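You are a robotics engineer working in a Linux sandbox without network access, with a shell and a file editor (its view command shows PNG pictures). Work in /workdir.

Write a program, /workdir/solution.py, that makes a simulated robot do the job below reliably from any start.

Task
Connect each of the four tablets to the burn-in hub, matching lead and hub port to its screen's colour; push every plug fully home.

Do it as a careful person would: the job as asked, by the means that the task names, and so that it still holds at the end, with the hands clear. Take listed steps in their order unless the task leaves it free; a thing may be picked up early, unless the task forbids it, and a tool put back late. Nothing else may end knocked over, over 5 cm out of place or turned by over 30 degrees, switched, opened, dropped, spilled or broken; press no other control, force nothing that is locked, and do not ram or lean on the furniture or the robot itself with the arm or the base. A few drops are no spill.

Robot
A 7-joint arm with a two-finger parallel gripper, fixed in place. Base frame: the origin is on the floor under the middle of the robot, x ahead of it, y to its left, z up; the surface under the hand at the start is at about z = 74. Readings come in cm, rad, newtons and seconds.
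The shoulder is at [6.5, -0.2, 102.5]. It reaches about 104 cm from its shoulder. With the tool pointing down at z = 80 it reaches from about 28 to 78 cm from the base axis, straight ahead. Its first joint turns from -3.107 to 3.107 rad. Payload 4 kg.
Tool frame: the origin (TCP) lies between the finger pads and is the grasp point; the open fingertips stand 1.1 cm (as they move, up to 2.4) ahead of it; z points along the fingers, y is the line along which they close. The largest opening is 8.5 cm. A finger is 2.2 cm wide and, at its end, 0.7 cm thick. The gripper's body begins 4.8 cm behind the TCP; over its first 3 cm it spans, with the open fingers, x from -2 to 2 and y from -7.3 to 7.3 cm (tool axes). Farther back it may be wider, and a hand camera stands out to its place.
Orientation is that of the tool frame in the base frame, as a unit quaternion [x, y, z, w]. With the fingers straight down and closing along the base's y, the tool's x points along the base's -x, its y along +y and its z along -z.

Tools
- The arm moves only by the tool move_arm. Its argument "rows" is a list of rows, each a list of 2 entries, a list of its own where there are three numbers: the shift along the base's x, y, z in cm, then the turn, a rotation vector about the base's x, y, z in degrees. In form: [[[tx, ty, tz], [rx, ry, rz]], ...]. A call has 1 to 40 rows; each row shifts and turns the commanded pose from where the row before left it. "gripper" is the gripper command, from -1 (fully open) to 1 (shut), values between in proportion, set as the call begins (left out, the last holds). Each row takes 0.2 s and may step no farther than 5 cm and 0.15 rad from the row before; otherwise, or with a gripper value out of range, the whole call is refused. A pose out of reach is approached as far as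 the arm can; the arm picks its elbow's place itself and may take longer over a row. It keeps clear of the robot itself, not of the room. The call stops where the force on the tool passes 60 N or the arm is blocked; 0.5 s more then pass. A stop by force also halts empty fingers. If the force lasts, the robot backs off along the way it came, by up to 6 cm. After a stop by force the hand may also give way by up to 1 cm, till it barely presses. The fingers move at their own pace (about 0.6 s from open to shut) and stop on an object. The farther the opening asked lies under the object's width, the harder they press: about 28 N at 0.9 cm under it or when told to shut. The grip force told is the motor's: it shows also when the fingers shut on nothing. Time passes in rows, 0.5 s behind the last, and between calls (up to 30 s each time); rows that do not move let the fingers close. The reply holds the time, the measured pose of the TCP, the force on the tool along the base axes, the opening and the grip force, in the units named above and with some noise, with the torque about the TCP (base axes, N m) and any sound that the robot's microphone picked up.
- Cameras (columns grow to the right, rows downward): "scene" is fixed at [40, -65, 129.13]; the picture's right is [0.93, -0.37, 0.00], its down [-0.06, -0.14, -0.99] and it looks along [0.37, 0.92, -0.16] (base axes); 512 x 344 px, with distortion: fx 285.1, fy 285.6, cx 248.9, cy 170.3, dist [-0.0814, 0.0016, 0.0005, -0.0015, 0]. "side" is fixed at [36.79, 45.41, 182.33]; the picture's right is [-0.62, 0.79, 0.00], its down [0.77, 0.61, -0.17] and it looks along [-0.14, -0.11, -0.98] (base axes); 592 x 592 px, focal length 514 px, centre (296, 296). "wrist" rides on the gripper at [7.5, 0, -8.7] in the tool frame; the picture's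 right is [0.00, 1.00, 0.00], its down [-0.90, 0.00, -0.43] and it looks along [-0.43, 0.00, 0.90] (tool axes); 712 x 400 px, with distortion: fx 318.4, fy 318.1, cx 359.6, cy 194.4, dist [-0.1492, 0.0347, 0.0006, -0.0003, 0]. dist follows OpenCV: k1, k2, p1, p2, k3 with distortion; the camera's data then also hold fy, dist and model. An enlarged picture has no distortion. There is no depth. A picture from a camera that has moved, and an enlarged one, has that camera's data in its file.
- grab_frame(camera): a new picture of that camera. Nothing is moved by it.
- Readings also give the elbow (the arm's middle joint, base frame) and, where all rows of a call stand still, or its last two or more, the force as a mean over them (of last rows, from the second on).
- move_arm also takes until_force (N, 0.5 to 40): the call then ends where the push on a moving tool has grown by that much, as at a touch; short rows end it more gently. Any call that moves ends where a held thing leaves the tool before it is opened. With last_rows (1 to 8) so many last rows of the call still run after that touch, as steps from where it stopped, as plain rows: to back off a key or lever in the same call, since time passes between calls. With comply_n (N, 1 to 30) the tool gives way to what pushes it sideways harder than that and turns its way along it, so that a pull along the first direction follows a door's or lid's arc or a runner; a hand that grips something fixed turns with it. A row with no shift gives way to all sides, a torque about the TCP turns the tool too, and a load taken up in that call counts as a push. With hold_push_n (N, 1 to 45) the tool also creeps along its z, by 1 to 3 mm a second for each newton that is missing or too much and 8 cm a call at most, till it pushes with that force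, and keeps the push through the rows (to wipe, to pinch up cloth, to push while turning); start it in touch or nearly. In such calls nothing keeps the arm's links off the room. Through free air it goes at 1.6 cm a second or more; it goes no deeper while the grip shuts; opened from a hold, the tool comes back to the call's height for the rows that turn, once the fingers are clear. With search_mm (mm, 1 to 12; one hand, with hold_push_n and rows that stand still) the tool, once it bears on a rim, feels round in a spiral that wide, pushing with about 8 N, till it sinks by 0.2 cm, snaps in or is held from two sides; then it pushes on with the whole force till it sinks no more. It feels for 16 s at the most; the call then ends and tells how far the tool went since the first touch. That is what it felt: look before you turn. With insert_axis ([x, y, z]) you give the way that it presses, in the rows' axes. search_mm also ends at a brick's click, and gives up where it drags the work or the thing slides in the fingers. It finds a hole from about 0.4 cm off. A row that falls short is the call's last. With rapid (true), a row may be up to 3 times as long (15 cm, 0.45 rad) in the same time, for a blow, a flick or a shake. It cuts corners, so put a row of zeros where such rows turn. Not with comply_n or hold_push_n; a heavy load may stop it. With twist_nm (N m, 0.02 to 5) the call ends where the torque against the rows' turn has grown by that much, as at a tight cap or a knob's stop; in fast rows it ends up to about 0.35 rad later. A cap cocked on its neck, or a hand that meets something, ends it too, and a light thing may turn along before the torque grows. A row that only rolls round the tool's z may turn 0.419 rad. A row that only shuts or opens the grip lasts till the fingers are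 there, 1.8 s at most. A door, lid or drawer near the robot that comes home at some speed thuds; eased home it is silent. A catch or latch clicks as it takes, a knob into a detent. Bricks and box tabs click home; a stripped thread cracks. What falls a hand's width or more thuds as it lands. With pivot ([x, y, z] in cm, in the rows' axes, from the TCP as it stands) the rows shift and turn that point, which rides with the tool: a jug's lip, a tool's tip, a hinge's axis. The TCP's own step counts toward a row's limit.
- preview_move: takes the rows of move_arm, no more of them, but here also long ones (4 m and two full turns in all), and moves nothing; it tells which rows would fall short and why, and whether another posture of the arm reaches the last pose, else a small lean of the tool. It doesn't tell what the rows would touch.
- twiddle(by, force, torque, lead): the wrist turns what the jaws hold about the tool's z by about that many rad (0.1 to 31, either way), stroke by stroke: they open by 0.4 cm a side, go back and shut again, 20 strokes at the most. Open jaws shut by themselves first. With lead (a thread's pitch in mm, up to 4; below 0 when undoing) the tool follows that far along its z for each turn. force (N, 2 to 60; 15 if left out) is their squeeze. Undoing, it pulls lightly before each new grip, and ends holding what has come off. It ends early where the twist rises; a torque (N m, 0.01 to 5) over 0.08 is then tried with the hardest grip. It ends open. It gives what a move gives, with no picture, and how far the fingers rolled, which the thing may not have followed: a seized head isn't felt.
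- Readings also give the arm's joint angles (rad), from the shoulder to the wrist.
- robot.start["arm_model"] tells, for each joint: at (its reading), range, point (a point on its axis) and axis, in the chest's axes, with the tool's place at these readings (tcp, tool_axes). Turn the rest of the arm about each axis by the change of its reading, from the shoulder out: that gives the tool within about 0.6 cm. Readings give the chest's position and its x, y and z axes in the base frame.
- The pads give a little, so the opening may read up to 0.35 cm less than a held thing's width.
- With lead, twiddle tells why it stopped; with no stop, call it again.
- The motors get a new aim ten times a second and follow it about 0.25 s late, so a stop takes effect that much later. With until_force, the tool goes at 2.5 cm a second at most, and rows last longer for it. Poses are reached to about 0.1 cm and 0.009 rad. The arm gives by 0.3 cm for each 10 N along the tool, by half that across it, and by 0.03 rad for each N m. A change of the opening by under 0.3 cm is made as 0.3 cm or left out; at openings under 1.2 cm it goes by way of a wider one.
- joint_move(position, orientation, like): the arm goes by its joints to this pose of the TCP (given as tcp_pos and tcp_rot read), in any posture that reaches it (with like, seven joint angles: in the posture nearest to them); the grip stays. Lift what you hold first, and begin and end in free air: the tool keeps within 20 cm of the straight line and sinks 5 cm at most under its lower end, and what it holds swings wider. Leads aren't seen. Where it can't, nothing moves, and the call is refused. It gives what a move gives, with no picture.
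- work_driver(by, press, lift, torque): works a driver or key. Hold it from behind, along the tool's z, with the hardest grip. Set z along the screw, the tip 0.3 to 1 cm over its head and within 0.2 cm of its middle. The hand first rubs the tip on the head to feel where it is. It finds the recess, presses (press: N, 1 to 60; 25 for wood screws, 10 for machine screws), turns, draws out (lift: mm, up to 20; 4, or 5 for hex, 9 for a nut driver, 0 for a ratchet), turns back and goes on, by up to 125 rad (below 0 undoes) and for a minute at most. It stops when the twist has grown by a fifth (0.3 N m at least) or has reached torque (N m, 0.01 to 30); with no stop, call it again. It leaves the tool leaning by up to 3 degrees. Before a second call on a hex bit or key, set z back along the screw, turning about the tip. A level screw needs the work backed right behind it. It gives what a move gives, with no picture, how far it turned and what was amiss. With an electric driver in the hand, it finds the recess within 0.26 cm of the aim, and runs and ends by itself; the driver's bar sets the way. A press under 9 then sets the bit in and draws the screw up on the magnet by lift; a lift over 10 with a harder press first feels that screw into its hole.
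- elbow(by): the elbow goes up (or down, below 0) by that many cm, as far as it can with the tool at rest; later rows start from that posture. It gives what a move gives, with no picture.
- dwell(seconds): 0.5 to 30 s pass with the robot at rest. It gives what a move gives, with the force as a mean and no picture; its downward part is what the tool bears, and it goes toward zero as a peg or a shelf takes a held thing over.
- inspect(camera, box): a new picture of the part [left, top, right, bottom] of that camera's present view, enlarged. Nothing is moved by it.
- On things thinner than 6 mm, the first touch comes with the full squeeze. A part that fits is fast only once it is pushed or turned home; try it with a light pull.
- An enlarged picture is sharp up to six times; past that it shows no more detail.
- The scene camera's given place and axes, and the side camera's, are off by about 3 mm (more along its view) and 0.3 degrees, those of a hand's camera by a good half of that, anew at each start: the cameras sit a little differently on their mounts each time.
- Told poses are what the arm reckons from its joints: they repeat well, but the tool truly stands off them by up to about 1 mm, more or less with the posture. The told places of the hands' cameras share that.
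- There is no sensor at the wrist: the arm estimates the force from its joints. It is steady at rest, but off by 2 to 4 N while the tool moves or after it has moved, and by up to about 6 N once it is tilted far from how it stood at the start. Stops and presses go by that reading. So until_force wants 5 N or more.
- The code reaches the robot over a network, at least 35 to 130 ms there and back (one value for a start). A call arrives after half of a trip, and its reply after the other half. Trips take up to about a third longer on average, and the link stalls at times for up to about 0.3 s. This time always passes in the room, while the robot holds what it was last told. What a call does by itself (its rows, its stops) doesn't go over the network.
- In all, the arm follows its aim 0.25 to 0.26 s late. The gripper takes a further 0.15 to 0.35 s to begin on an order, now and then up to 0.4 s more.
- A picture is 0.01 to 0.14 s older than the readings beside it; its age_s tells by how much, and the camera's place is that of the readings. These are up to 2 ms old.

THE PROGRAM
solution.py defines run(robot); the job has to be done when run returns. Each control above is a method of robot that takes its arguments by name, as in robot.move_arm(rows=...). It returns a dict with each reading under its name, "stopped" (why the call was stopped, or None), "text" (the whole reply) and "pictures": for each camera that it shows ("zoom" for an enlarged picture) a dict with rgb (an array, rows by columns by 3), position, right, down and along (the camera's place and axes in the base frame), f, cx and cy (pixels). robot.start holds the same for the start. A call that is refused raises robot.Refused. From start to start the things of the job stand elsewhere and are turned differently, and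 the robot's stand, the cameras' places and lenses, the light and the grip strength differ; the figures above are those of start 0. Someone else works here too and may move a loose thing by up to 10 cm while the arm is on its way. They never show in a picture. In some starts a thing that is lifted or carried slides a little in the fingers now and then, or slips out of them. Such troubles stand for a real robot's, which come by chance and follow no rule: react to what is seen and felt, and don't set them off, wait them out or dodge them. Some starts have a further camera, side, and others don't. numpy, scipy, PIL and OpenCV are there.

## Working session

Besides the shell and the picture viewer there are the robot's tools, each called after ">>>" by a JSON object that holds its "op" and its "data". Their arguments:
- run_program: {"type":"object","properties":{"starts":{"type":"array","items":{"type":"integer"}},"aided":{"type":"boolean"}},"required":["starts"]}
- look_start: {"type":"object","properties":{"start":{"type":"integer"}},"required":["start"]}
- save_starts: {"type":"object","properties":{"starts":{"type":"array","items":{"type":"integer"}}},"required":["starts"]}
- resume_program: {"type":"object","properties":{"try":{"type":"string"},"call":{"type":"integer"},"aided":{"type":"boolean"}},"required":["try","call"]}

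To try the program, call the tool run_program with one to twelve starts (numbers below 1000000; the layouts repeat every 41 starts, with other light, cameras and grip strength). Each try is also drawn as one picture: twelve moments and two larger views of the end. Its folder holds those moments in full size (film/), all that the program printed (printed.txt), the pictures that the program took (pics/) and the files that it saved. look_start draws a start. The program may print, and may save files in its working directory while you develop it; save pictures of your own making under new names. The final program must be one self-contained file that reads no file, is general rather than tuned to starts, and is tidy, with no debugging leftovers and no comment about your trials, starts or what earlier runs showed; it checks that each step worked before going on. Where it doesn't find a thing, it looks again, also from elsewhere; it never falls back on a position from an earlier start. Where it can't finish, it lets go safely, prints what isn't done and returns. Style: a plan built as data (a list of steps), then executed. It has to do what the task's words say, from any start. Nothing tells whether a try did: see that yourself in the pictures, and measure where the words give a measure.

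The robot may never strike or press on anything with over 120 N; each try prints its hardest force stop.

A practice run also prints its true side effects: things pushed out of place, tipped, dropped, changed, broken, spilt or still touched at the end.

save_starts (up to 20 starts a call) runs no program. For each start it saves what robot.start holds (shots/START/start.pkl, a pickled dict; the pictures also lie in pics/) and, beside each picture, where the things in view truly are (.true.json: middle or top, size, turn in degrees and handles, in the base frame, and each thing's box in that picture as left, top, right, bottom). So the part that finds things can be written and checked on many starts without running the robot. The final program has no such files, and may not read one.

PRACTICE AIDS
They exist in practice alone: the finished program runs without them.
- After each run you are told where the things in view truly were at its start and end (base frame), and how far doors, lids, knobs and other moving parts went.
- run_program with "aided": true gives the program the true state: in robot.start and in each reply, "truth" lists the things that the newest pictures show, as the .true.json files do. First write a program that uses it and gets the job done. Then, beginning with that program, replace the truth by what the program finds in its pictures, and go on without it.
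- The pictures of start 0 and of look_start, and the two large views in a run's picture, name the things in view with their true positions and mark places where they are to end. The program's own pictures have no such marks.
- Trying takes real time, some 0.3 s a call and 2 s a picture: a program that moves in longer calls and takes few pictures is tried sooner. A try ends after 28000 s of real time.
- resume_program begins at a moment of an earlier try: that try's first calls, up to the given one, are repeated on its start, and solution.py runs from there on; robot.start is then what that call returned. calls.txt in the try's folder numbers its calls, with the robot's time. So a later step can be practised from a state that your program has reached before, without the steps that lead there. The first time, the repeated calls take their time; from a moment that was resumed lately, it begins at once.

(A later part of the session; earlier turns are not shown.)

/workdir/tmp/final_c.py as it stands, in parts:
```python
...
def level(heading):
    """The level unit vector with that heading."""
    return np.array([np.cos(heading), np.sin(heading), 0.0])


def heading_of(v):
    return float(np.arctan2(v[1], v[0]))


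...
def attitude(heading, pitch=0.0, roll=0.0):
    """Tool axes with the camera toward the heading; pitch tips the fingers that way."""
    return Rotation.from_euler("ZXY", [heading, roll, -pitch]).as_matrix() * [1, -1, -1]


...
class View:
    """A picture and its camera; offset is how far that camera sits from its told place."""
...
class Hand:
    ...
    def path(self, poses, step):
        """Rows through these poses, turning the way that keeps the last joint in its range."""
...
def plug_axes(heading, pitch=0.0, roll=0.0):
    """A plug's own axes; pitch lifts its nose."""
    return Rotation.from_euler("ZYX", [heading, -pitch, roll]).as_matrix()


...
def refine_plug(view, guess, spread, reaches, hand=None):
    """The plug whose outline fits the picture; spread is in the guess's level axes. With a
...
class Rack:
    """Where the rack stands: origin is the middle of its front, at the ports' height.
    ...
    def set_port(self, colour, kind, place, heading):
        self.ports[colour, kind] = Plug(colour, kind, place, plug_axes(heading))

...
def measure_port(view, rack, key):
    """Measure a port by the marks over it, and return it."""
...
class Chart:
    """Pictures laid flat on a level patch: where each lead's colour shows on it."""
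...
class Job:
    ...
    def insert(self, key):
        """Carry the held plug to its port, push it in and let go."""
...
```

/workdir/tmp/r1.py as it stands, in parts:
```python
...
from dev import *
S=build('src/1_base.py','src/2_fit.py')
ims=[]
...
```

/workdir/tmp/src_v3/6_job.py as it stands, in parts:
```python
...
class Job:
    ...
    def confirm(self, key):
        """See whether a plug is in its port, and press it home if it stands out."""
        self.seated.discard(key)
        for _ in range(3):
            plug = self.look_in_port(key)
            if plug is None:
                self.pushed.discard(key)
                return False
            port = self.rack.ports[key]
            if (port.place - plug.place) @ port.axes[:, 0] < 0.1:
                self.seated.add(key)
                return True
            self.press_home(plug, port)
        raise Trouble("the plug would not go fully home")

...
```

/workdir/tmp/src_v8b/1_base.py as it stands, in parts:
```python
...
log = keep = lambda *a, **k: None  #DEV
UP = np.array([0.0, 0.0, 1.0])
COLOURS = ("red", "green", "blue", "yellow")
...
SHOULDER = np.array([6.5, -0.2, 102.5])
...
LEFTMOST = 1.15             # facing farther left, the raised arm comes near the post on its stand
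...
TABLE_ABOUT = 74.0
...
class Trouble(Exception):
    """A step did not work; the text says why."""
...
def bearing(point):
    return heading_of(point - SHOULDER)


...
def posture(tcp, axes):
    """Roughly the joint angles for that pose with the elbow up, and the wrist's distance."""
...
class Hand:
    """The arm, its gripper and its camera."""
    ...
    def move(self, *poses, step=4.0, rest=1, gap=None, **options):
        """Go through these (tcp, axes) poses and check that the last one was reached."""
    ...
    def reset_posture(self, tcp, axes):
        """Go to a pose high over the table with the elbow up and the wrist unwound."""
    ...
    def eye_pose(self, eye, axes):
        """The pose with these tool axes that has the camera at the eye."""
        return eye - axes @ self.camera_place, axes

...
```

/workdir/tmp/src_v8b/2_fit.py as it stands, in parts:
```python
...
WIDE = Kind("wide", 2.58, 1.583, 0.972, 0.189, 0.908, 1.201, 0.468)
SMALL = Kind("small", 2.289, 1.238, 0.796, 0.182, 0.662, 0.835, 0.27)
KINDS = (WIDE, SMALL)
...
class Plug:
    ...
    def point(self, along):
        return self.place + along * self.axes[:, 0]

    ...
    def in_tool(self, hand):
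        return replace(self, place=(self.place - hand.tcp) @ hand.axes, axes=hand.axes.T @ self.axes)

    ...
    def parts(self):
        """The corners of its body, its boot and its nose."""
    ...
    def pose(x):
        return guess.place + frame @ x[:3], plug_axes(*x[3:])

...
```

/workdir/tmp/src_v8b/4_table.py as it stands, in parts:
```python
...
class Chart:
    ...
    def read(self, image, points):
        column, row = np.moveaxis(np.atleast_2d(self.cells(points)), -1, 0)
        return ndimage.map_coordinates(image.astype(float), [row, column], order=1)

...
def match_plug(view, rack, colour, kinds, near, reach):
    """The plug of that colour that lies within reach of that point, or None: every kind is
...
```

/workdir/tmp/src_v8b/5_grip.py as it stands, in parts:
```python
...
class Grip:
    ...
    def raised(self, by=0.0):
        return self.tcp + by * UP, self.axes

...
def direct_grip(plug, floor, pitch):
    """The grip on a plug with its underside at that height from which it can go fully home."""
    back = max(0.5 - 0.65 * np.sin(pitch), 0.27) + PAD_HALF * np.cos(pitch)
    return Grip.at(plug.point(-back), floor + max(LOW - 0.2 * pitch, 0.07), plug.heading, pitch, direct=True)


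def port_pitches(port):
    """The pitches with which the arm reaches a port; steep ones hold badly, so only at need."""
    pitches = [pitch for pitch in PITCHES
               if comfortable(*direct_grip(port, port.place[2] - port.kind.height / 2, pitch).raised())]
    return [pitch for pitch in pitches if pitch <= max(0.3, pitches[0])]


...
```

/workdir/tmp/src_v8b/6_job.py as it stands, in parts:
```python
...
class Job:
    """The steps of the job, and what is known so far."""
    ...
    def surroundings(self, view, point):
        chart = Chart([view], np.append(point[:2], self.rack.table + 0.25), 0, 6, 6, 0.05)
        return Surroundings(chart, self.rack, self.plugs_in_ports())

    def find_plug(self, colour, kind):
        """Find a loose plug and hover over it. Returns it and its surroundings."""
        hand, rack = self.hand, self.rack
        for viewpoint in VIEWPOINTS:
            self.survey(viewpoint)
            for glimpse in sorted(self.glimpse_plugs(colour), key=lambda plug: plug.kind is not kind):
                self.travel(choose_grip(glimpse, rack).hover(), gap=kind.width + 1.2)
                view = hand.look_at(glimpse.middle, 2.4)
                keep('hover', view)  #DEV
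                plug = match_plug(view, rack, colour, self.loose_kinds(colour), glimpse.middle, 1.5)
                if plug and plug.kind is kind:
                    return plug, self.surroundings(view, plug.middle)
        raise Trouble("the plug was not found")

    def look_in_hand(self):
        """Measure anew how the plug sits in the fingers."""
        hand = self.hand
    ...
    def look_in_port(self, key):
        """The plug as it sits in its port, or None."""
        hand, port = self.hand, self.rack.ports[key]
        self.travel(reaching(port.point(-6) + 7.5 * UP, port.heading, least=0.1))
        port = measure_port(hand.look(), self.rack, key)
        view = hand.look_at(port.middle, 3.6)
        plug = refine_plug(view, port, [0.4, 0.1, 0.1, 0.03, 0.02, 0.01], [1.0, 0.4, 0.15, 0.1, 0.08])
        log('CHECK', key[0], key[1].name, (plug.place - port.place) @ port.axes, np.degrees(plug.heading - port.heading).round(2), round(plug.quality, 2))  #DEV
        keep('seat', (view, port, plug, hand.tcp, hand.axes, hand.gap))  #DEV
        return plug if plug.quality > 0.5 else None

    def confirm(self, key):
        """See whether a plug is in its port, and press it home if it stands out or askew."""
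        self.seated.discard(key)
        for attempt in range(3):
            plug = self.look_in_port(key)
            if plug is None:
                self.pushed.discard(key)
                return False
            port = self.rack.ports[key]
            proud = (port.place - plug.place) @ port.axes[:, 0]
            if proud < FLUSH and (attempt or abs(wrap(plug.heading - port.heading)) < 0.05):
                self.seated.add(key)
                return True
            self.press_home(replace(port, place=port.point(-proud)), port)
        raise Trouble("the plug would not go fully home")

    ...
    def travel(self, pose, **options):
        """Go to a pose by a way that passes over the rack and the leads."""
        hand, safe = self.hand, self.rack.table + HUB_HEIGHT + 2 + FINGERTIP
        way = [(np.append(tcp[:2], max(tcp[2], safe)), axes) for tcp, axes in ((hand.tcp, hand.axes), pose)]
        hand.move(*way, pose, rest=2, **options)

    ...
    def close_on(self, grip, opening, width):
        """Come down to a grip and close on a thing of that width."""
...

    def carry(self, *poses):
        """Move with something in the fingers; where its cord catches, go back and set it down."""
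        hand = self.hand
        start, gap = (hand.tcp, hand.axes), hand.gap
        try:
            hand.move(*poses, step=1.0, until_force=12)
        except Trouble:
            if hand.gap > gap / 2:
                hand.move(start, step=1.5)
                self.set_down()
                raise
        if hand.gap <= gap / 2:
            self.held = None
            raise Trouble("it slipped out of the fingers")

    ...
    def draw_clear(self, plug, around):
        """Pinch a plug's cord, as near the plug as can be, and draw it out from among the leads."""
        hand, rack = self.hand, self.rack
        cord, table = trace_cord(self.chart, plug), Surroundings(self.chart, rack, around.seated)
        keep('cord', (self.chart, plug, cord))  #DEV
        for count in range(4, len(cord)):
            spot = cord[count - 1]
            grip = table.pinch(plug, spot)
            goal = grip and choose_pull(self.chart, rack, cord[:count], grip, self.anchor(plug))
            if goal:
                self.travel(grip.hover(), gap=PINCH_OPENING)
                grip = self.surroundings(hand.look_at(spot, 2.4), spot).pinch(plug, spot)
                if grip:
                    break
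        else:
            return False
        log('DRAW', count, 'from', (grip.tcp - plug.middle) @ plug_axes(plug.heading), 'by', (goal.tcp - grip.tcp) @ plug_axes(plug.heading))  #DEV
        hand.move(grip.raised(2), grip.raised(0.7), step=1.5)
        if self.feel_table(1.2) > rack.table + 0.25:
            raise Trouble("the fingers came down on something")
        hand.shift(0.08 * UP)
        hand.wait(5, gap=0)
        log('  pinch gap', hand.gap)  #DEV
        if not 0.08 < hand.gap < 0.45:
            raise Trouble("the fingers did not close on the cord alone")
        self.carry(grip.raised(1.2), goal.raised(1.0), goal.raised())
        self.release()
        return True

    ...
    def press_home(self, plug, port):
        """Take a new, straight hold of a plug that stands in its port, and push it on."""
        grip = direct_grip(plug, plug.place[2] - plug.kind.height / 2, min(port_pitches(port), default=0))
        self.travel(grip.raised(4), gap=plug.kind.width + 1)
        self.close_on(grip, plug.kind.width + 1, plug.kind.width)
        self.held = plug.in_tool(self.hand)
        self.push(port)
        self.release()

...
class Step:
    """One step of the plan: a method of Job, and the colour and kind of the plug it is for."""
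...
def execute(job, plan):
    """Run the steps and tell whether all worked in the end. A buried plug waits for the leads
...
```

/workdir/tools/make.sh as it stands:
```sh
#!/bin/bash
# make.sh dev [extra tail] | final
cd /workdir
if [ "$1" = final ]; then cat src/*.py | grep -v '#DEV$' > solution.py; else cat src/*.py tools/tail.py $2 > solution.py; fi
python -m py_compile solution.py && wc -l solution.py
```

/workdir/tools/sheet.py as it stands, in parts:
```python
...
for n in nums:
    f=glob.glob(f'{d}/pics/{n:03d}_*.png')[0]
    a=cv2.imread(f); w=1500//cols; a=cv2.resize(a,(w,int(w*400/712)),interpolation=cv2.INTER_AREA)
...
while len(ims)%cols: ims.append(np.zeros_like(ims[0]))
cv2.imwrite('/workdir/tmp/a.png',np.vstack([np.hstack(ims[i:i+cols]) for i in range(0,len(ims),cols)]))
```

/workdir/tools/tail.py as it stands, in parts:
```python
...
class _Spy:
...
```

```bash
cd /workdir; cp -r src tmp/src_v8b; cat > tmp/askew.py <<'E'
import sys,json,glob,numpy as np,cv2,time
sys.path.insert(0,'/workdir')
from PIL import Image
import importlib.util
spec=importlib.util.spec_from_file_location('s','/workdir/tmp/final_c.py'); s=importlib.util.module_from_spec(spec); sys.modules['s']=s; spec.loader.exec_module(s)
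from dataclasses import replace
def load(d,n):
    f=glob.glob(f'{d}/pics/{n:03d}_*.png')[0]; j=json.load(open(f[:-3]+'json')); j['rgb']=np.array(Image.open(f).convert('RGB')); return s.View(j)
d='runs/036_start342'
for a,b in ((148,149),(442,443)):
    v=load(d,a); z=load(d,b)
    heading=s.heading_of(v.axes[0])+np.pi/2
    ax=s.attitude(heading,0.1); tcp=v.position-ax@np.array([7.5,0,-8.7])
    place=tcp+6*s.level(heading)-7.5*s.UP
    rack=s.Rack(place,heading); rack.set_port('yellow',s.SMALL,place,heading)
    port=s.measure_port(v,rack,('yellow',s.SMALL)); print(port.place-place)
    for turn in (0,0.2,-0.2,0.4,-0.4):
      for spread,reaches in (([0.4,0.1,0.1,0.03,0.02,0.01],[1.0,0.4,0.15,0.1,0.08]),([0.4,0.2,0.1,0.12,0.04,0.01],[1.0,0.4,0.15,0.1,0.08])):
        g=replace(port,axes=s.plug_axes(port.heading+turn)); t=time.time()
        p=s.refine_plug(z,g,spread,reaches)
        print(a,turn,spread[3],((p.place-port.place)@port.axes).round(3),round(np.degrees(p.heading-port.heading),1),round(p.axes[2,0],3),round(p.quality,2),round(time.time()-t,2))
E
python3 tmp/askew.py
```

```text
[-0.07025773  0.32874744  0.0844746 ]
148 0 0.03 [ 0.03  -0.02  -0.015] 0.1 0.003 0.98 0.03
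148 0 0.12 [ 0.021 -0.021 -0.003] 0.0 0.015 1.0 0.03
148 0.2 0.03 [ 0.001 -0.015 -0.024] 0.4 0.003 1.0 0.03
148 0.2 0.12 [ 0.021 -0.02  -0.004] 0.1 0.007 1.0 0.03
148 -0.2 0.03 [ 0.01  -0.03  -0.022] -0.4 0.004 0.99 0.03
148 -0.2 0.12 [ 0.013 -0.024 -0.003] -0.1 0.015 0.99 0.03
148 0.4 0.03 [-0.175  0.134  0.006] 22.2 0.003 0.13 0.03
148 0.4 0.12 [ 0.014 -0.021 -0.008] 0.1 0.004 1.0 0.03
148 -0.4 0.03 [-0.14  -0.134  0.004] -22.3 -0.0 0.21 0.03
148 -0.4 0.12 [ 0.012 -0.024 -0.012] -0.1 0.005 1.0 0.03
[-0.32401509  0.13605936  0.15061169]
442 0 0.03 [-0.507  0.261  0.01 ] -2.0 -0.0 0.22 0.03
442 0 0.12 [-0.184  0.079 -0.004] -13.8 0.008 1.0 0.03
442 0.2 0.03 [-0.179  0.223  0.047] 10.9 0.001 0.18 0.03
442 0.2 0.12 [-0.184  0.079 -0.004] -13.8 0.008 1.0 0.03
442 -0.2 0.03 [-0.183  0.079 -0.008] -13.8 0.002 1.0 0.03
442 -0.2 0.12 [-0.184  0.078 -0.005] -13.8 0.008 1.0 0.03
442 0.4 0.03 [-0.153  0.306  0.013] 22.0 0.003 0.13 0.03
442 0.4 0.12 [-0.361  0.352  0.014] 19.2 -0.0 0.12 0.03
442 -0.4 0.03 [-0.187  0.074 -0.015] -14.1 0.002 1.0 0.03
442 -0.4 0.12 [-0.184  0.078 -0.005] -13.8 0.008 1.0 0.03
```

```bash
cd /workdir; cat >> tmp/askew.py <<'E'
rack=s.Rack(port.place,heading)
print('table',rack.table)
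for n in (456,478,481):
    z=load(d,n)
    ray=port.middle-z.position; near=z.position+ray*(rack.table+0.4-z.position[2])/ray[2]
    for off in (0,0.7,-0.7):
        p=s.match_plug(z,rack,'yellow',[s.SMALL],near+off*rack.left,1.5)
        print(n,off,p and ((p.place-port.place)@port.axes).round(2),p and (p.on_edge,round(p.quality,2),round(np.degrees(p.heading-port.heading))))
    for turn in (0,0.25,-0.25):
        p=s.refine_plug(z,replace(port,axes=s.plug_axes(port.heading+turn)),[0.4,0.2,0.1,0.1,0.02,0.01],[1.0,0.4,0.15,0.1,0.08]); print('   in port',turn,((p.place-port.place)@port.axes).round(2),round(p.quality,2))
E
python3 tmp/askew.py | tail -20
```

```text
442 -0.4 0.12 [-0.184  0.078 -0.005] -13.8 0.008 1.0 0.03
table 74.13532482418933
456 0 [-0.46  0.45 -2.67] (np.False_, 0.52, -13)
456 0.7 [-0.82  0.54 -2.71] (np.False_, 0.45, -14)
456 -0.7 [-0.82  0.54 -2.71] (np.False_, 0.46, -13)
   in port 0 [-0.11  0.08 -0.12] 1.0
   in port 0.25 [-0.1   0.08 -0.11] 0.9
   in port -0.25 [-0.11  0.08 -0.12] 1.0
478 0 [ 0.4  -0.68 -2.67] (np.False_, 0.88, -14)
478 0.7 [ 0.4  -0.68 -2.66] (np.False_, 0.89, -14)
478 -0.7 [ 0.4  -0.68 -2.67] (np.False_, 0.87, -14)
   in port 0 [-0.08 -0.01 -0.04] 0.83
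   in port 0.25 [-0.11  0.01 -0.04] 0.94
   in port -0.25 [-0.13  0.   -0.04] 0.91
481 0 [-0.46  0.18 -2.72] (np.False_, 0.54, -13)
481 0.7 [-0.56  0.19 -2.74] (np.False_, 0.43, -14)
481 -0.7 [-0.35  0.35 -2.64] (np.False_, 0.39, -8)
   in port 0 [-0.13  0.06 -0.04] 1.0
   in port 0.25 [-0.13  0.06 -0.04] 1.0
   in port -0.25 [-0.13  0.06 -0.05] 1.0
```

```bash
cd /workdir; cat tools/tail.py; grep -H "TROUBLE.*force on the tool" runs/*/log.txt | cut -c1-90; echo; grep -H "force on the tool" runs/03*/printed.txt | cut -c1-110; echo; cat runs/03[0346]*/printed.txt | sed 's/A try to [a-z]* the [a-z]* [a-z]* plug failed//' | cut -c1-70 | sort | uniq -c; ls runs/029*/ | head -30 | tr '\n' ' '
```

```text
import pickle as _pickle, traceback as _tb
np.set_printoptions(precision=3, suppress=True, linewidth=220)
_file = open('log.txt', 'w'); _state = dict(t=0.0, n=0)
def log(*a): print(f"[{_state['n']:3d} {_state['t']:5.0f}]", *a, file=_file, flush=True)
def keep(name, thing):
    f = f"{name}_{_state['n']:03d}"
    if isinstance(thing, Chart):
        im = (np.where(thing.seen[..., None], 200, 120) * np.ones(3)).astype(np.uint8)
        for c, col in zip(COLOURS, [(0, 0, 255), (0, 160, 0), (255, 0, 0), (0, 220, 220)]): im[thing.masks[c]] = col
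        cv2.imwrite(f + '.png', im[::-1, ::-1])
    elif isinstance(thing, View): cv2.imwrite(f + '.png', thing.rgb[:, :, ::-1])
    else:
        def plain(x):
            if isinstance(x, View): return dict(x.__dict__)
            if isinstance(x, Chart): return dict(middle=x.middle, step=x.step, eye=x.eye, directions=x.directions, masks={k: np.packbits(v) for k, v in x.masks.items()}, shape=x.seen.shape)
            if isinstance(x, Plug): return dict(x.__dict__, kind=x.kind.name)
            return x
        _pickle.dump([plain(x) for x in thing], open(f + '.pkl', 'wb'))
class _Spy:
    def __init__(s, r): s.r = r; s.start = r.start; s.Refused = r.Refused
    def __getattr__(s, name):
        def call(**k):
            _state['n'] += 1
            reply = getattr(s.r, name)(**k); _state['t'] = reply.get('t', _state['t'])
            if reply.get('stopped'): log('    stopped:', reply['stopped'])
            if 'heard' in reply.get('text', ''): log('    heard', reply['text'].split('heard')[1][:60].split('\n')[0])
            return reply
        return call
_run = run
def run(robot):
    try: _run(_Spy(robot))
    except Exception:
        log(_tb.format_exc()); raise
runs/016_start25/log.txt:[556   640] TROUBLE the arm fell short of its aim (stopped in row
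runs/016_start26/log.txt:[648   797] TROUBLE the arm fell short of its aim (stopped in row

runs/030_start301/printed.txt:A try to connect the wide red plug failed: the arm fell short of its aim (stoppe
runs/034_start330/printed.txt:A try to connect the wide red plug failed: the arm fell short of its aim (stoppe
runs/036_start342/printed.txt:A try to connect the wide red plug failed: the arm fell short of its aim (stoppe

      1 : it slipped out of the fingers.
      1 : the arm fell short of its aim (stopped in row 15: the force on the t
      1 : the arm fell short of its aim (stopped in row 19: the force on the t
      1 : the arm fell short of its aim (stopped in row 20: the force on the t
      3 : the fingers did not close on the cord alone.
      2 : the plug is not in its port.
      5 : the plug was not found.
      2 A try to locate failed: the arm fell short of its aim (stopped in row 
     47 All eight plugs are home.
      1 Not done; these plugs are not home: small yellow.
runs/029_start197/: calls.txt chart_023.png chart_033.png chart_048.png chart_086.png chart_097.png chart_133.png chart_155.png chart_194.png chart_231.png chart_271.png chart_291.png chart_329.png chart_367.png chart_383.png chart_404.png cord_137.pkl cord_386.pkl film film.png held_060.pkl held_108.pkl held_167.pkl held_205.pkl held_243.pkl held_303.pkl held_340.pkl held_415.pkl hover_052.png 
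```

```bash
cd /workdir; grep -H "locate failed" runs/03*/printed.txt; cat runs/034_start330/printed.txt runs/030_start301/printed.txt | cut -c1-150; ls runs/*/cord_*.pkl | wc -l; head -12 runs/036_start338/calls.txt; python3 - <<'E'
import pickle,glob,numpy as np
for s in range(100,141):
    try: st=pickle.load(open(f'/workdir/shots/{s}/start.pkl','rb'))
    except Exception as e: print(s,e); continue
    t=np.array(st['tcp_pos']); b=np.arctan2(t[1]+0.2,t[0]-6.5)
    if abs(b)>1.3: print(s,s%41,t,round(b,2),st['joint angles'])
E
```

```text
runs/030_start311/printed.txt:A try to locate failed: the arm fell short of its aim (stopped in row 6: the arm was blocked (arm near the robot's body); the commanded pose is now the measured one).
runs/036_start338/printed.txt:A try to locate failed: the arm fell short of its aim (stopped in row 2: the arm was blocked (arm near the robot's body); the commanded pose is now the measured one).
A try to connect the wide red plug failed: the arm fell short of its aim (stopped in row 15: the force on the tool changed by as much as was asked; th
A try to connect the wide red plug failed: the fingers did not close on the cord alone.
All eight plugs are home.
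A try to connect the wide red plug failed: the arm fell short of its aim (stopped in row 19: the force on the tool changed by as much as was asked; th
All eight plugs are home.
77
1 1.7 s joint_move
2 2.5 s move_arm
3 3.9 s move_arm
4 5.8 s move_arm
5 10.7 s joint_move
6 11.7 s move_arm
7 12.7 s move_arm
8 12.8 s grab_frame
9 14.5 s move_arm
10 14.6 s grab_frame
11 17.3 s move_arm
12 17.4 s grab_frame
106 24 [ -2.47  45.92 104.65] 1.76 [1.634, 0.394, -0.176, 1.368, 0.068, 1.384, 1.332]
109 27 [  5.73  45.63 102.64] 1.59 [1.546, 0.372, -0.04, 1.459, 0.016, 1.311, 1.555]
110 28 [ 11.57  44.47 105.54] 1.46 [1.396, 0.34, -0.066, 1.412, 0.023, 1.391, 1.679]
117 35 [ -6.71  45.56 100.6 ] 1.85 [1.651, 0.442, -0.291, 1.442, 0.129, 1.274, 1.189]
118 36 [ -5.11  45.72 104.25] 1.82 [1.614, 0.415, -0.298, 1.363, 0.12, 1.381, 1.23]
128 5 [  5.55  41.9  110.95] 1.59 [1.625, 0.25, 0.063, 1.363, -0.016, 1.529, 1.58]
129 6 [ 11.71  42.75 100.09] 1.45 [1.4, 0.335, -0.047, 1.6, 0.016, 1.208, 1.693]
137 14 [ -0.38  37.65 106.5 ] 1.75 [1.689, 0.178, -0.056, 1.6, 0.01, 1.363, 1.396]
138 15 [  4.23  45.84 102.59] 1.62 [1.607, 0.375, 0.003, 1.457, -0.002, 1.307, 1.536]
139 16 [ 10.87  44.66 106.57] 1.47 [1.539, 0.333, 0.115, 1.389, -0.038, 1.421, 1.717]
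```

```bash
cd /workdir; cat > tmp/probe2.py <<'E'

def run(robot):
    hand = Hand(robot)
    print(hand.tcp, hand.joints, robot.start['elbow'], round(bearing(hand.tcp), 2))
    facing = min(bearing(hand.tcp), LEFTMOST)
    eye = np.append((SHOULDER + 50 * level(facing))[:2], TABLE_ABOUT + 50)
    tcp, axes = hand.eye_pose(eye, attitude(facing, 0.55))
    print(tcp, posture(tcp, axes)[0])
    r = robot.joint_move(position=tcp.tolist(), orientation=Rotation.from_matrix(axes).as_quat().tolist(), like=posture(tcp, axes)[0].tolist())
    print(r['text'][:700])
E
tools/make.sh dev tmp/probe2.py
```

```text
1580 solution.py
```

>>> {"op": "run_program", "data": {"starts": [338]}}

```text
start 338: the program ran to its end; ended at 2 s after 1 calls; force stops 0; side effects: none; picture: runs/037_start338/film.png
truly, at the start (base frame, cm): red lead middle [34.6, 36.0, 74.3]; wide red plug middle [45.8, 47.0, 74.4], turned -17.0 degrees; small red plug middle [30.8, 51.3, 74.4], turned -16.0 degrees; green lead middle [11.7, 48.5, 74.1]; wide green plug middle [26.9, 52.8, 74.4], turned -44.0 degrees; small green plug middle [15.8, 63.7, 74.4], turned -44.0 degrees; blue lead middle [47.1, 26.0, 74.3]; wide blue plug middle [46.7, 41.6, 74.4], turned -27.0 degrees; small blue plug middle [60.5, 34.4, 74.4], turned -27.0 degrees; yellow lead middle [38.6, 32.2, 74.2]; wide yellow plug middle [39.1, 48.1, 74.4], turned -32.0 degrees; small yellow plug middle [52.3, 39.7, 74.4], turned -32.0 degrees
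truly, at the end (base frame, cm): red lead middle [34.6, 36.0, 74.3]; wide red plug middle [45.8, 47.0, 74.4], turned -17.0 degrees; small red plug middle [30.8, 51.3, 74.4], turned -16.0 degrees; green lead middle [11.7, 48.5, 74.1]; wide green plug middle [26.9, 52.8, 74.4], turned -44.0 degrees; small green plug middle [15.8, 63.7, 74.4], turned -44.0 degrees; blue lead middle [47.1, 26.0, 74.3]; wide blue plug middle [46.7, 41.6, 74.4], turned -27.0 degrees; small blue plug middle [60.5, 34.4, 74.4], turned -27.0 degrees; yellow lead middle [38.6, 32.2, 74.2]; wide yellow plug middle [39.1, 48.1, 74.4], turned -32.0 degrees; small yellow plug middle [52.3, 39.7, 74.4], turned -32.0 degrees
[  0.43  37.68 109.75] [ 1.703  0.161 -0.014  1.515  0.002  1.461  1.422] [5.6, 6.7, 144.01] 1.73
[ 26.216  43.77  112.684] [1.149 0.027 0.    1.722 0.    0.843 0.001]
t: 1.7
tcp_pos: [-1.62, 39.56, 109.41]
tcp_rot: [0.058, 0.996, 0.029, -0.058]
wrist_force: [0.4, 0.0, 0.4]
wrist_torque: [0.08, 0.14, 0.21]
finger_gap: 8.53
finger_force: 0.1
joint angles: [1.667, 0.157, -0.012, 1.539, -0.105, 1.37, 1.363]
elbow: [5.89, 6.6, 143.99]
chest position: [-0.0, 0.01, 102.49]
chest axes: [[1.0, 0.0, 0.0], [0.0, 1.0, 0.0], [0.0, 0.0, 1.0]]
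stops so far: 1
stopped: the arm was blocked (arm near the robot's body); the commanded pose is now the measured one
```

```bash
cd /workdir; python3 - <<'E'
import re
def sub(f,a,b):
    t=open(f).read(); assert t.count(a)==1,(f,a,t.count(a)); open(f,'w').write(t.replace(a,b))
sub('src/3_rack.py','''    facing = min(bearing(hand.tcp), LEFTMOST)
    hand.reset_posture(*pose(facing, 50))
''','''    facing = min(bearing(hand.tcp), LEFTMOST)
    high = np.append(hand.tcp[:2], max(hand.tcp[2], TABLE_ABOUT + 25))
    swing = plug_axes(facing - bearing(high))
    with suppress(Trouble):
        hand.move((high, hand.axes), (SHOULDER + swing @ (high - SHOULDER), swing @ hand.axes))
    hand.reset_posture(*pose(facing, 50))
''')
sub('src/3_rack.py','swing = plug_axes(facing - bearing(high))','swing = Rotation.from_rotvec((facing - bearing(high)) * UP).as_matrix()')
open('src/2_fit.py','a').write('''

def fit_in_port(view, port):
    """The plug in a port: straight, or else as a tug at its cord has set it askew."""
    reaches = [1.0, 0.4, 0.15, 0.1, 0.08]
    straight = refine_plug(view, port, [0.4, 0.1, 0.1, 0.03, 0.02, 0.01], reaches)
    if straight.quality > 0.8:
        return straight
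    askew = [refine_plug(view, replace(port, axes=plug_axes(port.heading + turn)),
                         [0.4, 0.2, 0.1, 0.12, 0.04, 0.01], reaches) for turn in (0.25, -0.25)]
    return max([straight] + askew, key=lambda plug: plug.quality)
''')
sub('src/6_job.py','plug = refine_plug(view, port, [0.4, 0.1, 0.1, 0.03, 0.02, 0.01], [1.0, 0.4, 0.15, 0.1, 0.08])','plug = fit_in_port(view, port)')
sub('src/6_job.py','''                if plug and plug.kind is kind:
                    return plug, self.surroundings(view, plug.middle)
''','''                if plug and plug.kind is kind:
                    if fit_in_port(view, rack.ports[plug.key]).quality > max(plug.quality, 0.5):
                        self.pushed.add(plug.key)
                        raise Trouble("the plug is not loose but hangs in its port")
                    return plug, self.surroundings(view, plug.middle)
''')
sub('src/6_job.py','self.press_home(replace(port, place=port.point(-proud)), port)','self.press_home(plug, port)')
sub('src/6_job.py','''        """Take a new, straight hold of a plug that stands in its port, and push it on."""
        grip = direct_grip(plug, plug.place[2] - plug.kind.height / 2, min(port_pitches(port), default=0))
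        self.travel(grip.raised(4), gap=plug.kind.width + 1)
        self.close_on(grip, plug.kind.width + 1, plug.kind.width)
        self.held = plug.in_tool(self.hand)
''','''        """Take hold of a plug that stands in its port, so that it comes straight, and push it on."""
        straight = replace(port, place=port.point((plug.place - port.place) @ port.axes[:, 0]))
        grip = direct_grip(straight, port.place[2] - port.kind.height / 2, min(port_pitches(port), default=0))
        opening = 2 * np.abs((plug.parts()[0] - port.place) @ port.axes[:, 1]).max() + 1.1
        self.travel(grip.raised(4), gap=opening)
        self.close_on(grip, opening, plug.kind.width)
        self.held = straight.in_tool(self.hand)
''')
E
cat > tmp/probe.py <<'E'

def run(robot):
    job = Job(_Spy(robot)); job.pushed = set(product(COLOURS, KINDS))
    execute(job, [Step("locate")])
    execute(job, [Step("check", ("yellow", k)) for k in (SMALL, WIDE)] + [Step("check", ("green", WIDE)), Step("withdraw")])
    print(''.join(l for l in open('log.txt') if any(w in l for w in ('CHECK', 'push', 'heard', 'grip', 'TROUBLE', 'stopped'))))
E
tools/make.sh dev tmp/probe.py
```

```text
1596 solution.py
```

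>>> {"op": "resume_program", "data": {"try": "036_start342", "call": 399}}

```text
start 342: the program ran to its end; ended at 551 s after 64 calls; force stops 0; side effects: none; picture: runs/038_start342/film.png
truly, at the start (base frame, cm): red lead middle [26.0, 36.9, 74.3]; wide red plug middle [40.5, 42.9, 74.4], turned -38.0 degrees; small red plug middle [28.2, 52.5, 74.4], turned -38.0 degrees; green lead middle [3.8, 52.5, 74.2]; wide green plug middle [19.5, 53.4, 74.4], turned -57.0 degrees; small green plug middle [11.0, 66.4, 74.4], turned -57.0 degrees; blue lead middle [49.4, 16.4, 74.2]; wide blue plug middle [57.8, 29.7, 74.4], turned -62.0 degrees; small blue plug middle [65.1, 16.0, 74.4], turned -62.0 degrees; yellow lead middle [33.3, 35.0, 74.2]; wide yellow plug middle [37.2, 50.3, 74.4], turned -44.0 degrees; small yellow plug middle [48.4, 39.4, 74.4], turned -44.0 degrees
truly, at the end (base frame, cm): red lead middle [20.3, 56.1, 75.2]; wide red plug middle [36.9, 56.0, 77.1], turned -45.0 degrees; small red plug middle [17.1, 75.8, 77.1], turned -44.0 degrees; green lead middle [23.7, 51.4, 75.3]; wide green plug middle [41.9, 50.9, 77.1], turned -46.0 degrees; small green plug middle [28.4, 64.5, 77.1], turned -45.0 degrees; blue lead middle [39.7, 35.4, 75.4]; wide blue plug middle [39.4, 53.4, 77.1], turned -45.0 degrees; small blue plug middle [53.2, 39.8, 77.1], turned -45.0 degrees; yellow lead middle [44.2, 32.3, 75.2]; wide yellow plug middle [44.4, 48.3, 77.1], turned -46.0 degrees; small yellow plug middle [64.4, 28.5, 77.1], turned -45.0 degrees; burn-in hub middle [45.6, 56.9, 77.1], turned -45.0 degrees
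[ 26   512]     stopped: stopped in row 24: the force on the tool changed by as much as was asked; the commanded pose now lies on the row's line, as far along as the tool got
[ 37   520] CHECK yellow small [-0.192  0.079 -0.016] -13.76 1.0
[ 41   528]   grip gap 1.24 [ 0.05  -0.043  0.058] [ 1.5 -2.4  0.8]
[ 42   529]   push 0.67 0.49 [-3.8  0.9  2. ] [0.004 0.002] 
[ 43   530]   push 0.87 0.495 [-6.8  1.9  2.9] [ 0.003 -0.008] 
[ 44   531]   push 1.07 0.653 [-7.6  1.6  2.6] [ 0.027 -0.012] 
[ 45   532]   push 1.27 0.679 [-10.4   2.3   3.2] [ 0.019 -0.012] 
[ 46   532]   push 1.47 0.688 [-15.4   2.7   4.5] [ 0.018 -0.014] 
[ 47   533]   push 1.67 0.688 [-17.4   3.1   5.7] [ 0.019 -0.008] 
[ 48   534]   push 1.87 0.692 [-21.9   3.5   7.3] [ 0.004 -0.018] 
[ 49   535]   push 2.07 0.796 [-23.7   4.2   7.1] [-0.014 -0.046] 
[ 50   536]   push 2.27 0.941 [-24.3   3.9   6.6] [-0.005 -0.11 ] 
[ 51   536]   push 2.47 1.109 [-25.6   3.9   6.2] [-0.008 -0.142] 
[ 57   543] CHECK yellow small [ 0.002  0.012 -0.03 ] -0.16 1.0
[ 60   546] CHECK yellow wide [-0.022  0.009  0.007] -0.26 1.0
[ 63   548] CHECK green wide [0.02  0.029 0.058] -0.9 0.9
```

```bash
cd /workdir; cat > tmp/cross.py <<'E'
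import sys,glob,pickle,re,numpy as np,importlib.util
spec=importlib.util.spec_from_file_location('s','/workdir/tmp/final_c.py'); s=importlib.util.module_from_spec(spec); sys.modules['s']=s; spec.loader.exec_module(s)
n=c=0
for f in sorted(glob.glob('runs/*/cord_*.pkl')):
    d=f.rsplit('/',1)[0]; call=int(f[-7:-4]); L=open(d+'/log.txt').read().split('\n')
    num=lambda l:int(l[1:4]) if re.match(r'\[[ \d]{3} ',l) else -1
    done={tuple(l.split('CHECK ')[1].split()[:2]) for l in L if 'CHECK' in l and 0<num(l)<call}
    after=[l for l in L if call<=num(l)<call+16]
    dr=[l for l in after if 'DRAW' in l]
    if not dr: continue
    m=re.search(r'DRAW (\d+) from \[(.*?)\] by \[(.*?)\]',dr[0]); 
    if not m: continue
    count=int(m[1]); by=np.array(m[3].split(),float)
    ch,plug,cord=pickle.load(open(f,'rb'))
    C=s.Chart.__new__(s.Chart); C.middle,C.step,C.directions=ch['middle'],ch['step'],ch['directions']; C.seen=np.zeros(ch['shape'],bool)
    masks={k:np.unpackbits(v)[:C.seen.size].reshape(ch['shape'])>0 for k,v in ch['masks'].items()}
    moored=[k for k in s.COLOURS if (k,'wide') in done and (k,'small') in done]
    n+=1
    if not moored: continue
    room=C.room(np.any([masks[k] for k in moored],axis=0)); r=C.read(room,cord[:count])
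    ks=[i for i in range(len(r)) if r[i]<0.5]
    if ks:
        c+=1; print(d[5:],call,plug['colour'],plug['kind'],'count',count,'on at',ks,'by',by[:2].round(1),'STOP'*any('TROUBLE' in l for l in after))
print(n,c)
E
python3 tmp/cross.py
```

```text
015_start17 364 blue small count 5 on at [0, 1] by [-8.1  7.7] 
015_start19 177 red wide count 4 on at [0] by [-5.6  7.2] 
015_start19 330 blue small count 7 on at [1, 2] by [-0.3 14.1] 
016_start25 526 red wide count 12 on at [3, 4, 6, 7, 9] by [13.7 12.9] 
016_start25 545 red wide count 6 on at [2, 3] by [-16.8  -2.8] STOP
016_start26 436 blue small count 10 on at [3, 4, 5] by [-10.1  17.2] 
016_start27 498 blue wide count 14 on at [1, 2, 3, 4, 5, 6, 7, 8, 9, 10] by [-4.1  0.3] 
016_start27 517 blue wide count 10 on at [2, 3, 4, 5, 6] by [-3.2  2.2] 
016_start31 443 green wide count 17 on at [4, 5, 6, 7, 8, 9, 10, 11, 12, 13] by [-1.4 -5. ] 
016_start31 464 green wide count 22 on at [3, 4, 5, 6, 7, 8, 9, 10, 11, 12, 13, 14, 15] by [15.3 12.7] 
024_start111 308 green small count 10 on at [4, 5, 6] by [  1.4 -19.9] 
024_start194 191 yellow wide count 4 on at [0] by [-8.2 -5.9] 
024_start197 341 yellow wide count 4 on at [0] by [-8.2 -5.9] 
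024_start34 285 blue small count 10 on at [2, 3, 4, 5, 6] by [-2.9  0.5] 
024_start34 304 blue small count 7 on at [0, 1, 2] by [-12.4   6.7] 
027_start197 135 yellow wide count 9 on at [4, 5] by [ -1.7 -12.9] 
027_start212 348 blue small count 5 on at [1] by [-0.9  7. ] 
027_start215 287 yellow small count 9 on at [2, 3, 4] by [ -1.2 -12. ] 
027_start216 350 blue small count 11 on at [2, 3, 4, 5, 6] by [-2.9  0.7] 
027_start216 369 blue small count 8 on at [0, 1, 2, 3] by [-14.3   9.2] 
027_start49 141 yellow wide count 7 on at [1, 2, 3] by [-6.8 -8.7] 
029_start197 137 yellow wide count 9 on at [4, 5] by [ -6.1 -12.6] 
029_start197 386 blue small count 5 on at [0, 1] by [-1.3 12.9] 
029_start207 393 yellow small count 11 on at [0, 1, 2, 3, 4, 5, 6, 7] by [-2.3  3.2] 
029_start212 350 blue small count 5 on at [1] by [-1.8  3.6] 
029_start212 422 green small count 11 on at [1, 2, 3] by [-10.2 -10.9] 
029_start215 288 yellow small count 9 on at [3, 4] by [ -1.1 -12. ] 
029_start216 328 blue small count 8 on at [1, 2, 3] by [-11.4  16.4] 
029_start49 158 yellow wide count 6 on at [0, 1, 2] by [-9.9 -6.8] 
029_start49 366 blue small count 12 on at [4, 5, 6, 7] by [ 5.  19.4] 
66 30
```

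```bash
cd /workdir; python3 - <<'E'
def sub(f,a,b):
    t=open(f).read(); assert t.count(a)==1,(f,a,t.count(a)); open(f,'w').write(t.replace(a,b))
sub('src/6_job.py','''    def carry(self, *poses):
        """Move with something in the fingers; where its cord catches, go back and set it down."""''','''    def carry(self, *poses, tug=12):
        """Move with something in the fingers; at a tug of so many newtons, go back and set it down."""''')
sub('src/6_job.py','hand.move(*poses, step=1.0, until_force=12)','hand.move(*poses, step=1.0, until_force=tug)')
sub('src/6_job.py','self.carry(grip.raised(1.2), goal.raised(1.0), goal.raised())','self.carry(grip.raised(1.2), goal.raised(1.0), goal.raised(), tug=8)')
E
tools/make.sh dev; cat tools/summ.py
```

```text
1590 solution.py
import sys,glob,re,numpy as np
for d in sorted(glob.glob(f'/workdir/runs/{sys.argv[1]}_start*')):
    L=open(d+'/log.txt').read().splitlines()
    ev=[]
    for l in L:
        m=re.match(r'\[ *(\d+) +\d+\] +(CORD_IN_FINGERS|HIGH|SHOVE|DRAW|LAY|TIP|BURIED|TROUBLE.{0,50}|heard : (?!snap).*|joint_move)',l)
        if m: ev.append(f"{m.group(1)}:{m.group(2)}")
    ch=[re.search(r'\[([^\]]*)\] (\S+) (\S+)$',l).groups() for l in L if 'CHECK' in l]
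    dep=np.array([float(c[0].split()[0]) for c in ch[-8:]]); ang=np.array([float(c[1]) for c in ch[-8:]])
    po=[l.split()[-2:] for l in L if '  port ' in l]; po=np.array(po,float)
    hq=[float(l.split()[-1]) for l in L if '  held ' in l]
    print(d.split('/')[-1],'snaps',sum('heard : snap' in l for l in L),'checks',len(ch),'depth %.2f %.2f'%(dep.min(),dep.max()),'ang %.1f'%abs(ang).max(),'q %.2f'%min(float(c[2]) for c in ch[-8:]),'port share %.2f doubt %.3f'%(po[:,0].min(),po[:,1].max()),'held n',len(hq),'q %.2f'%min(hq),' '.join(ev))
```

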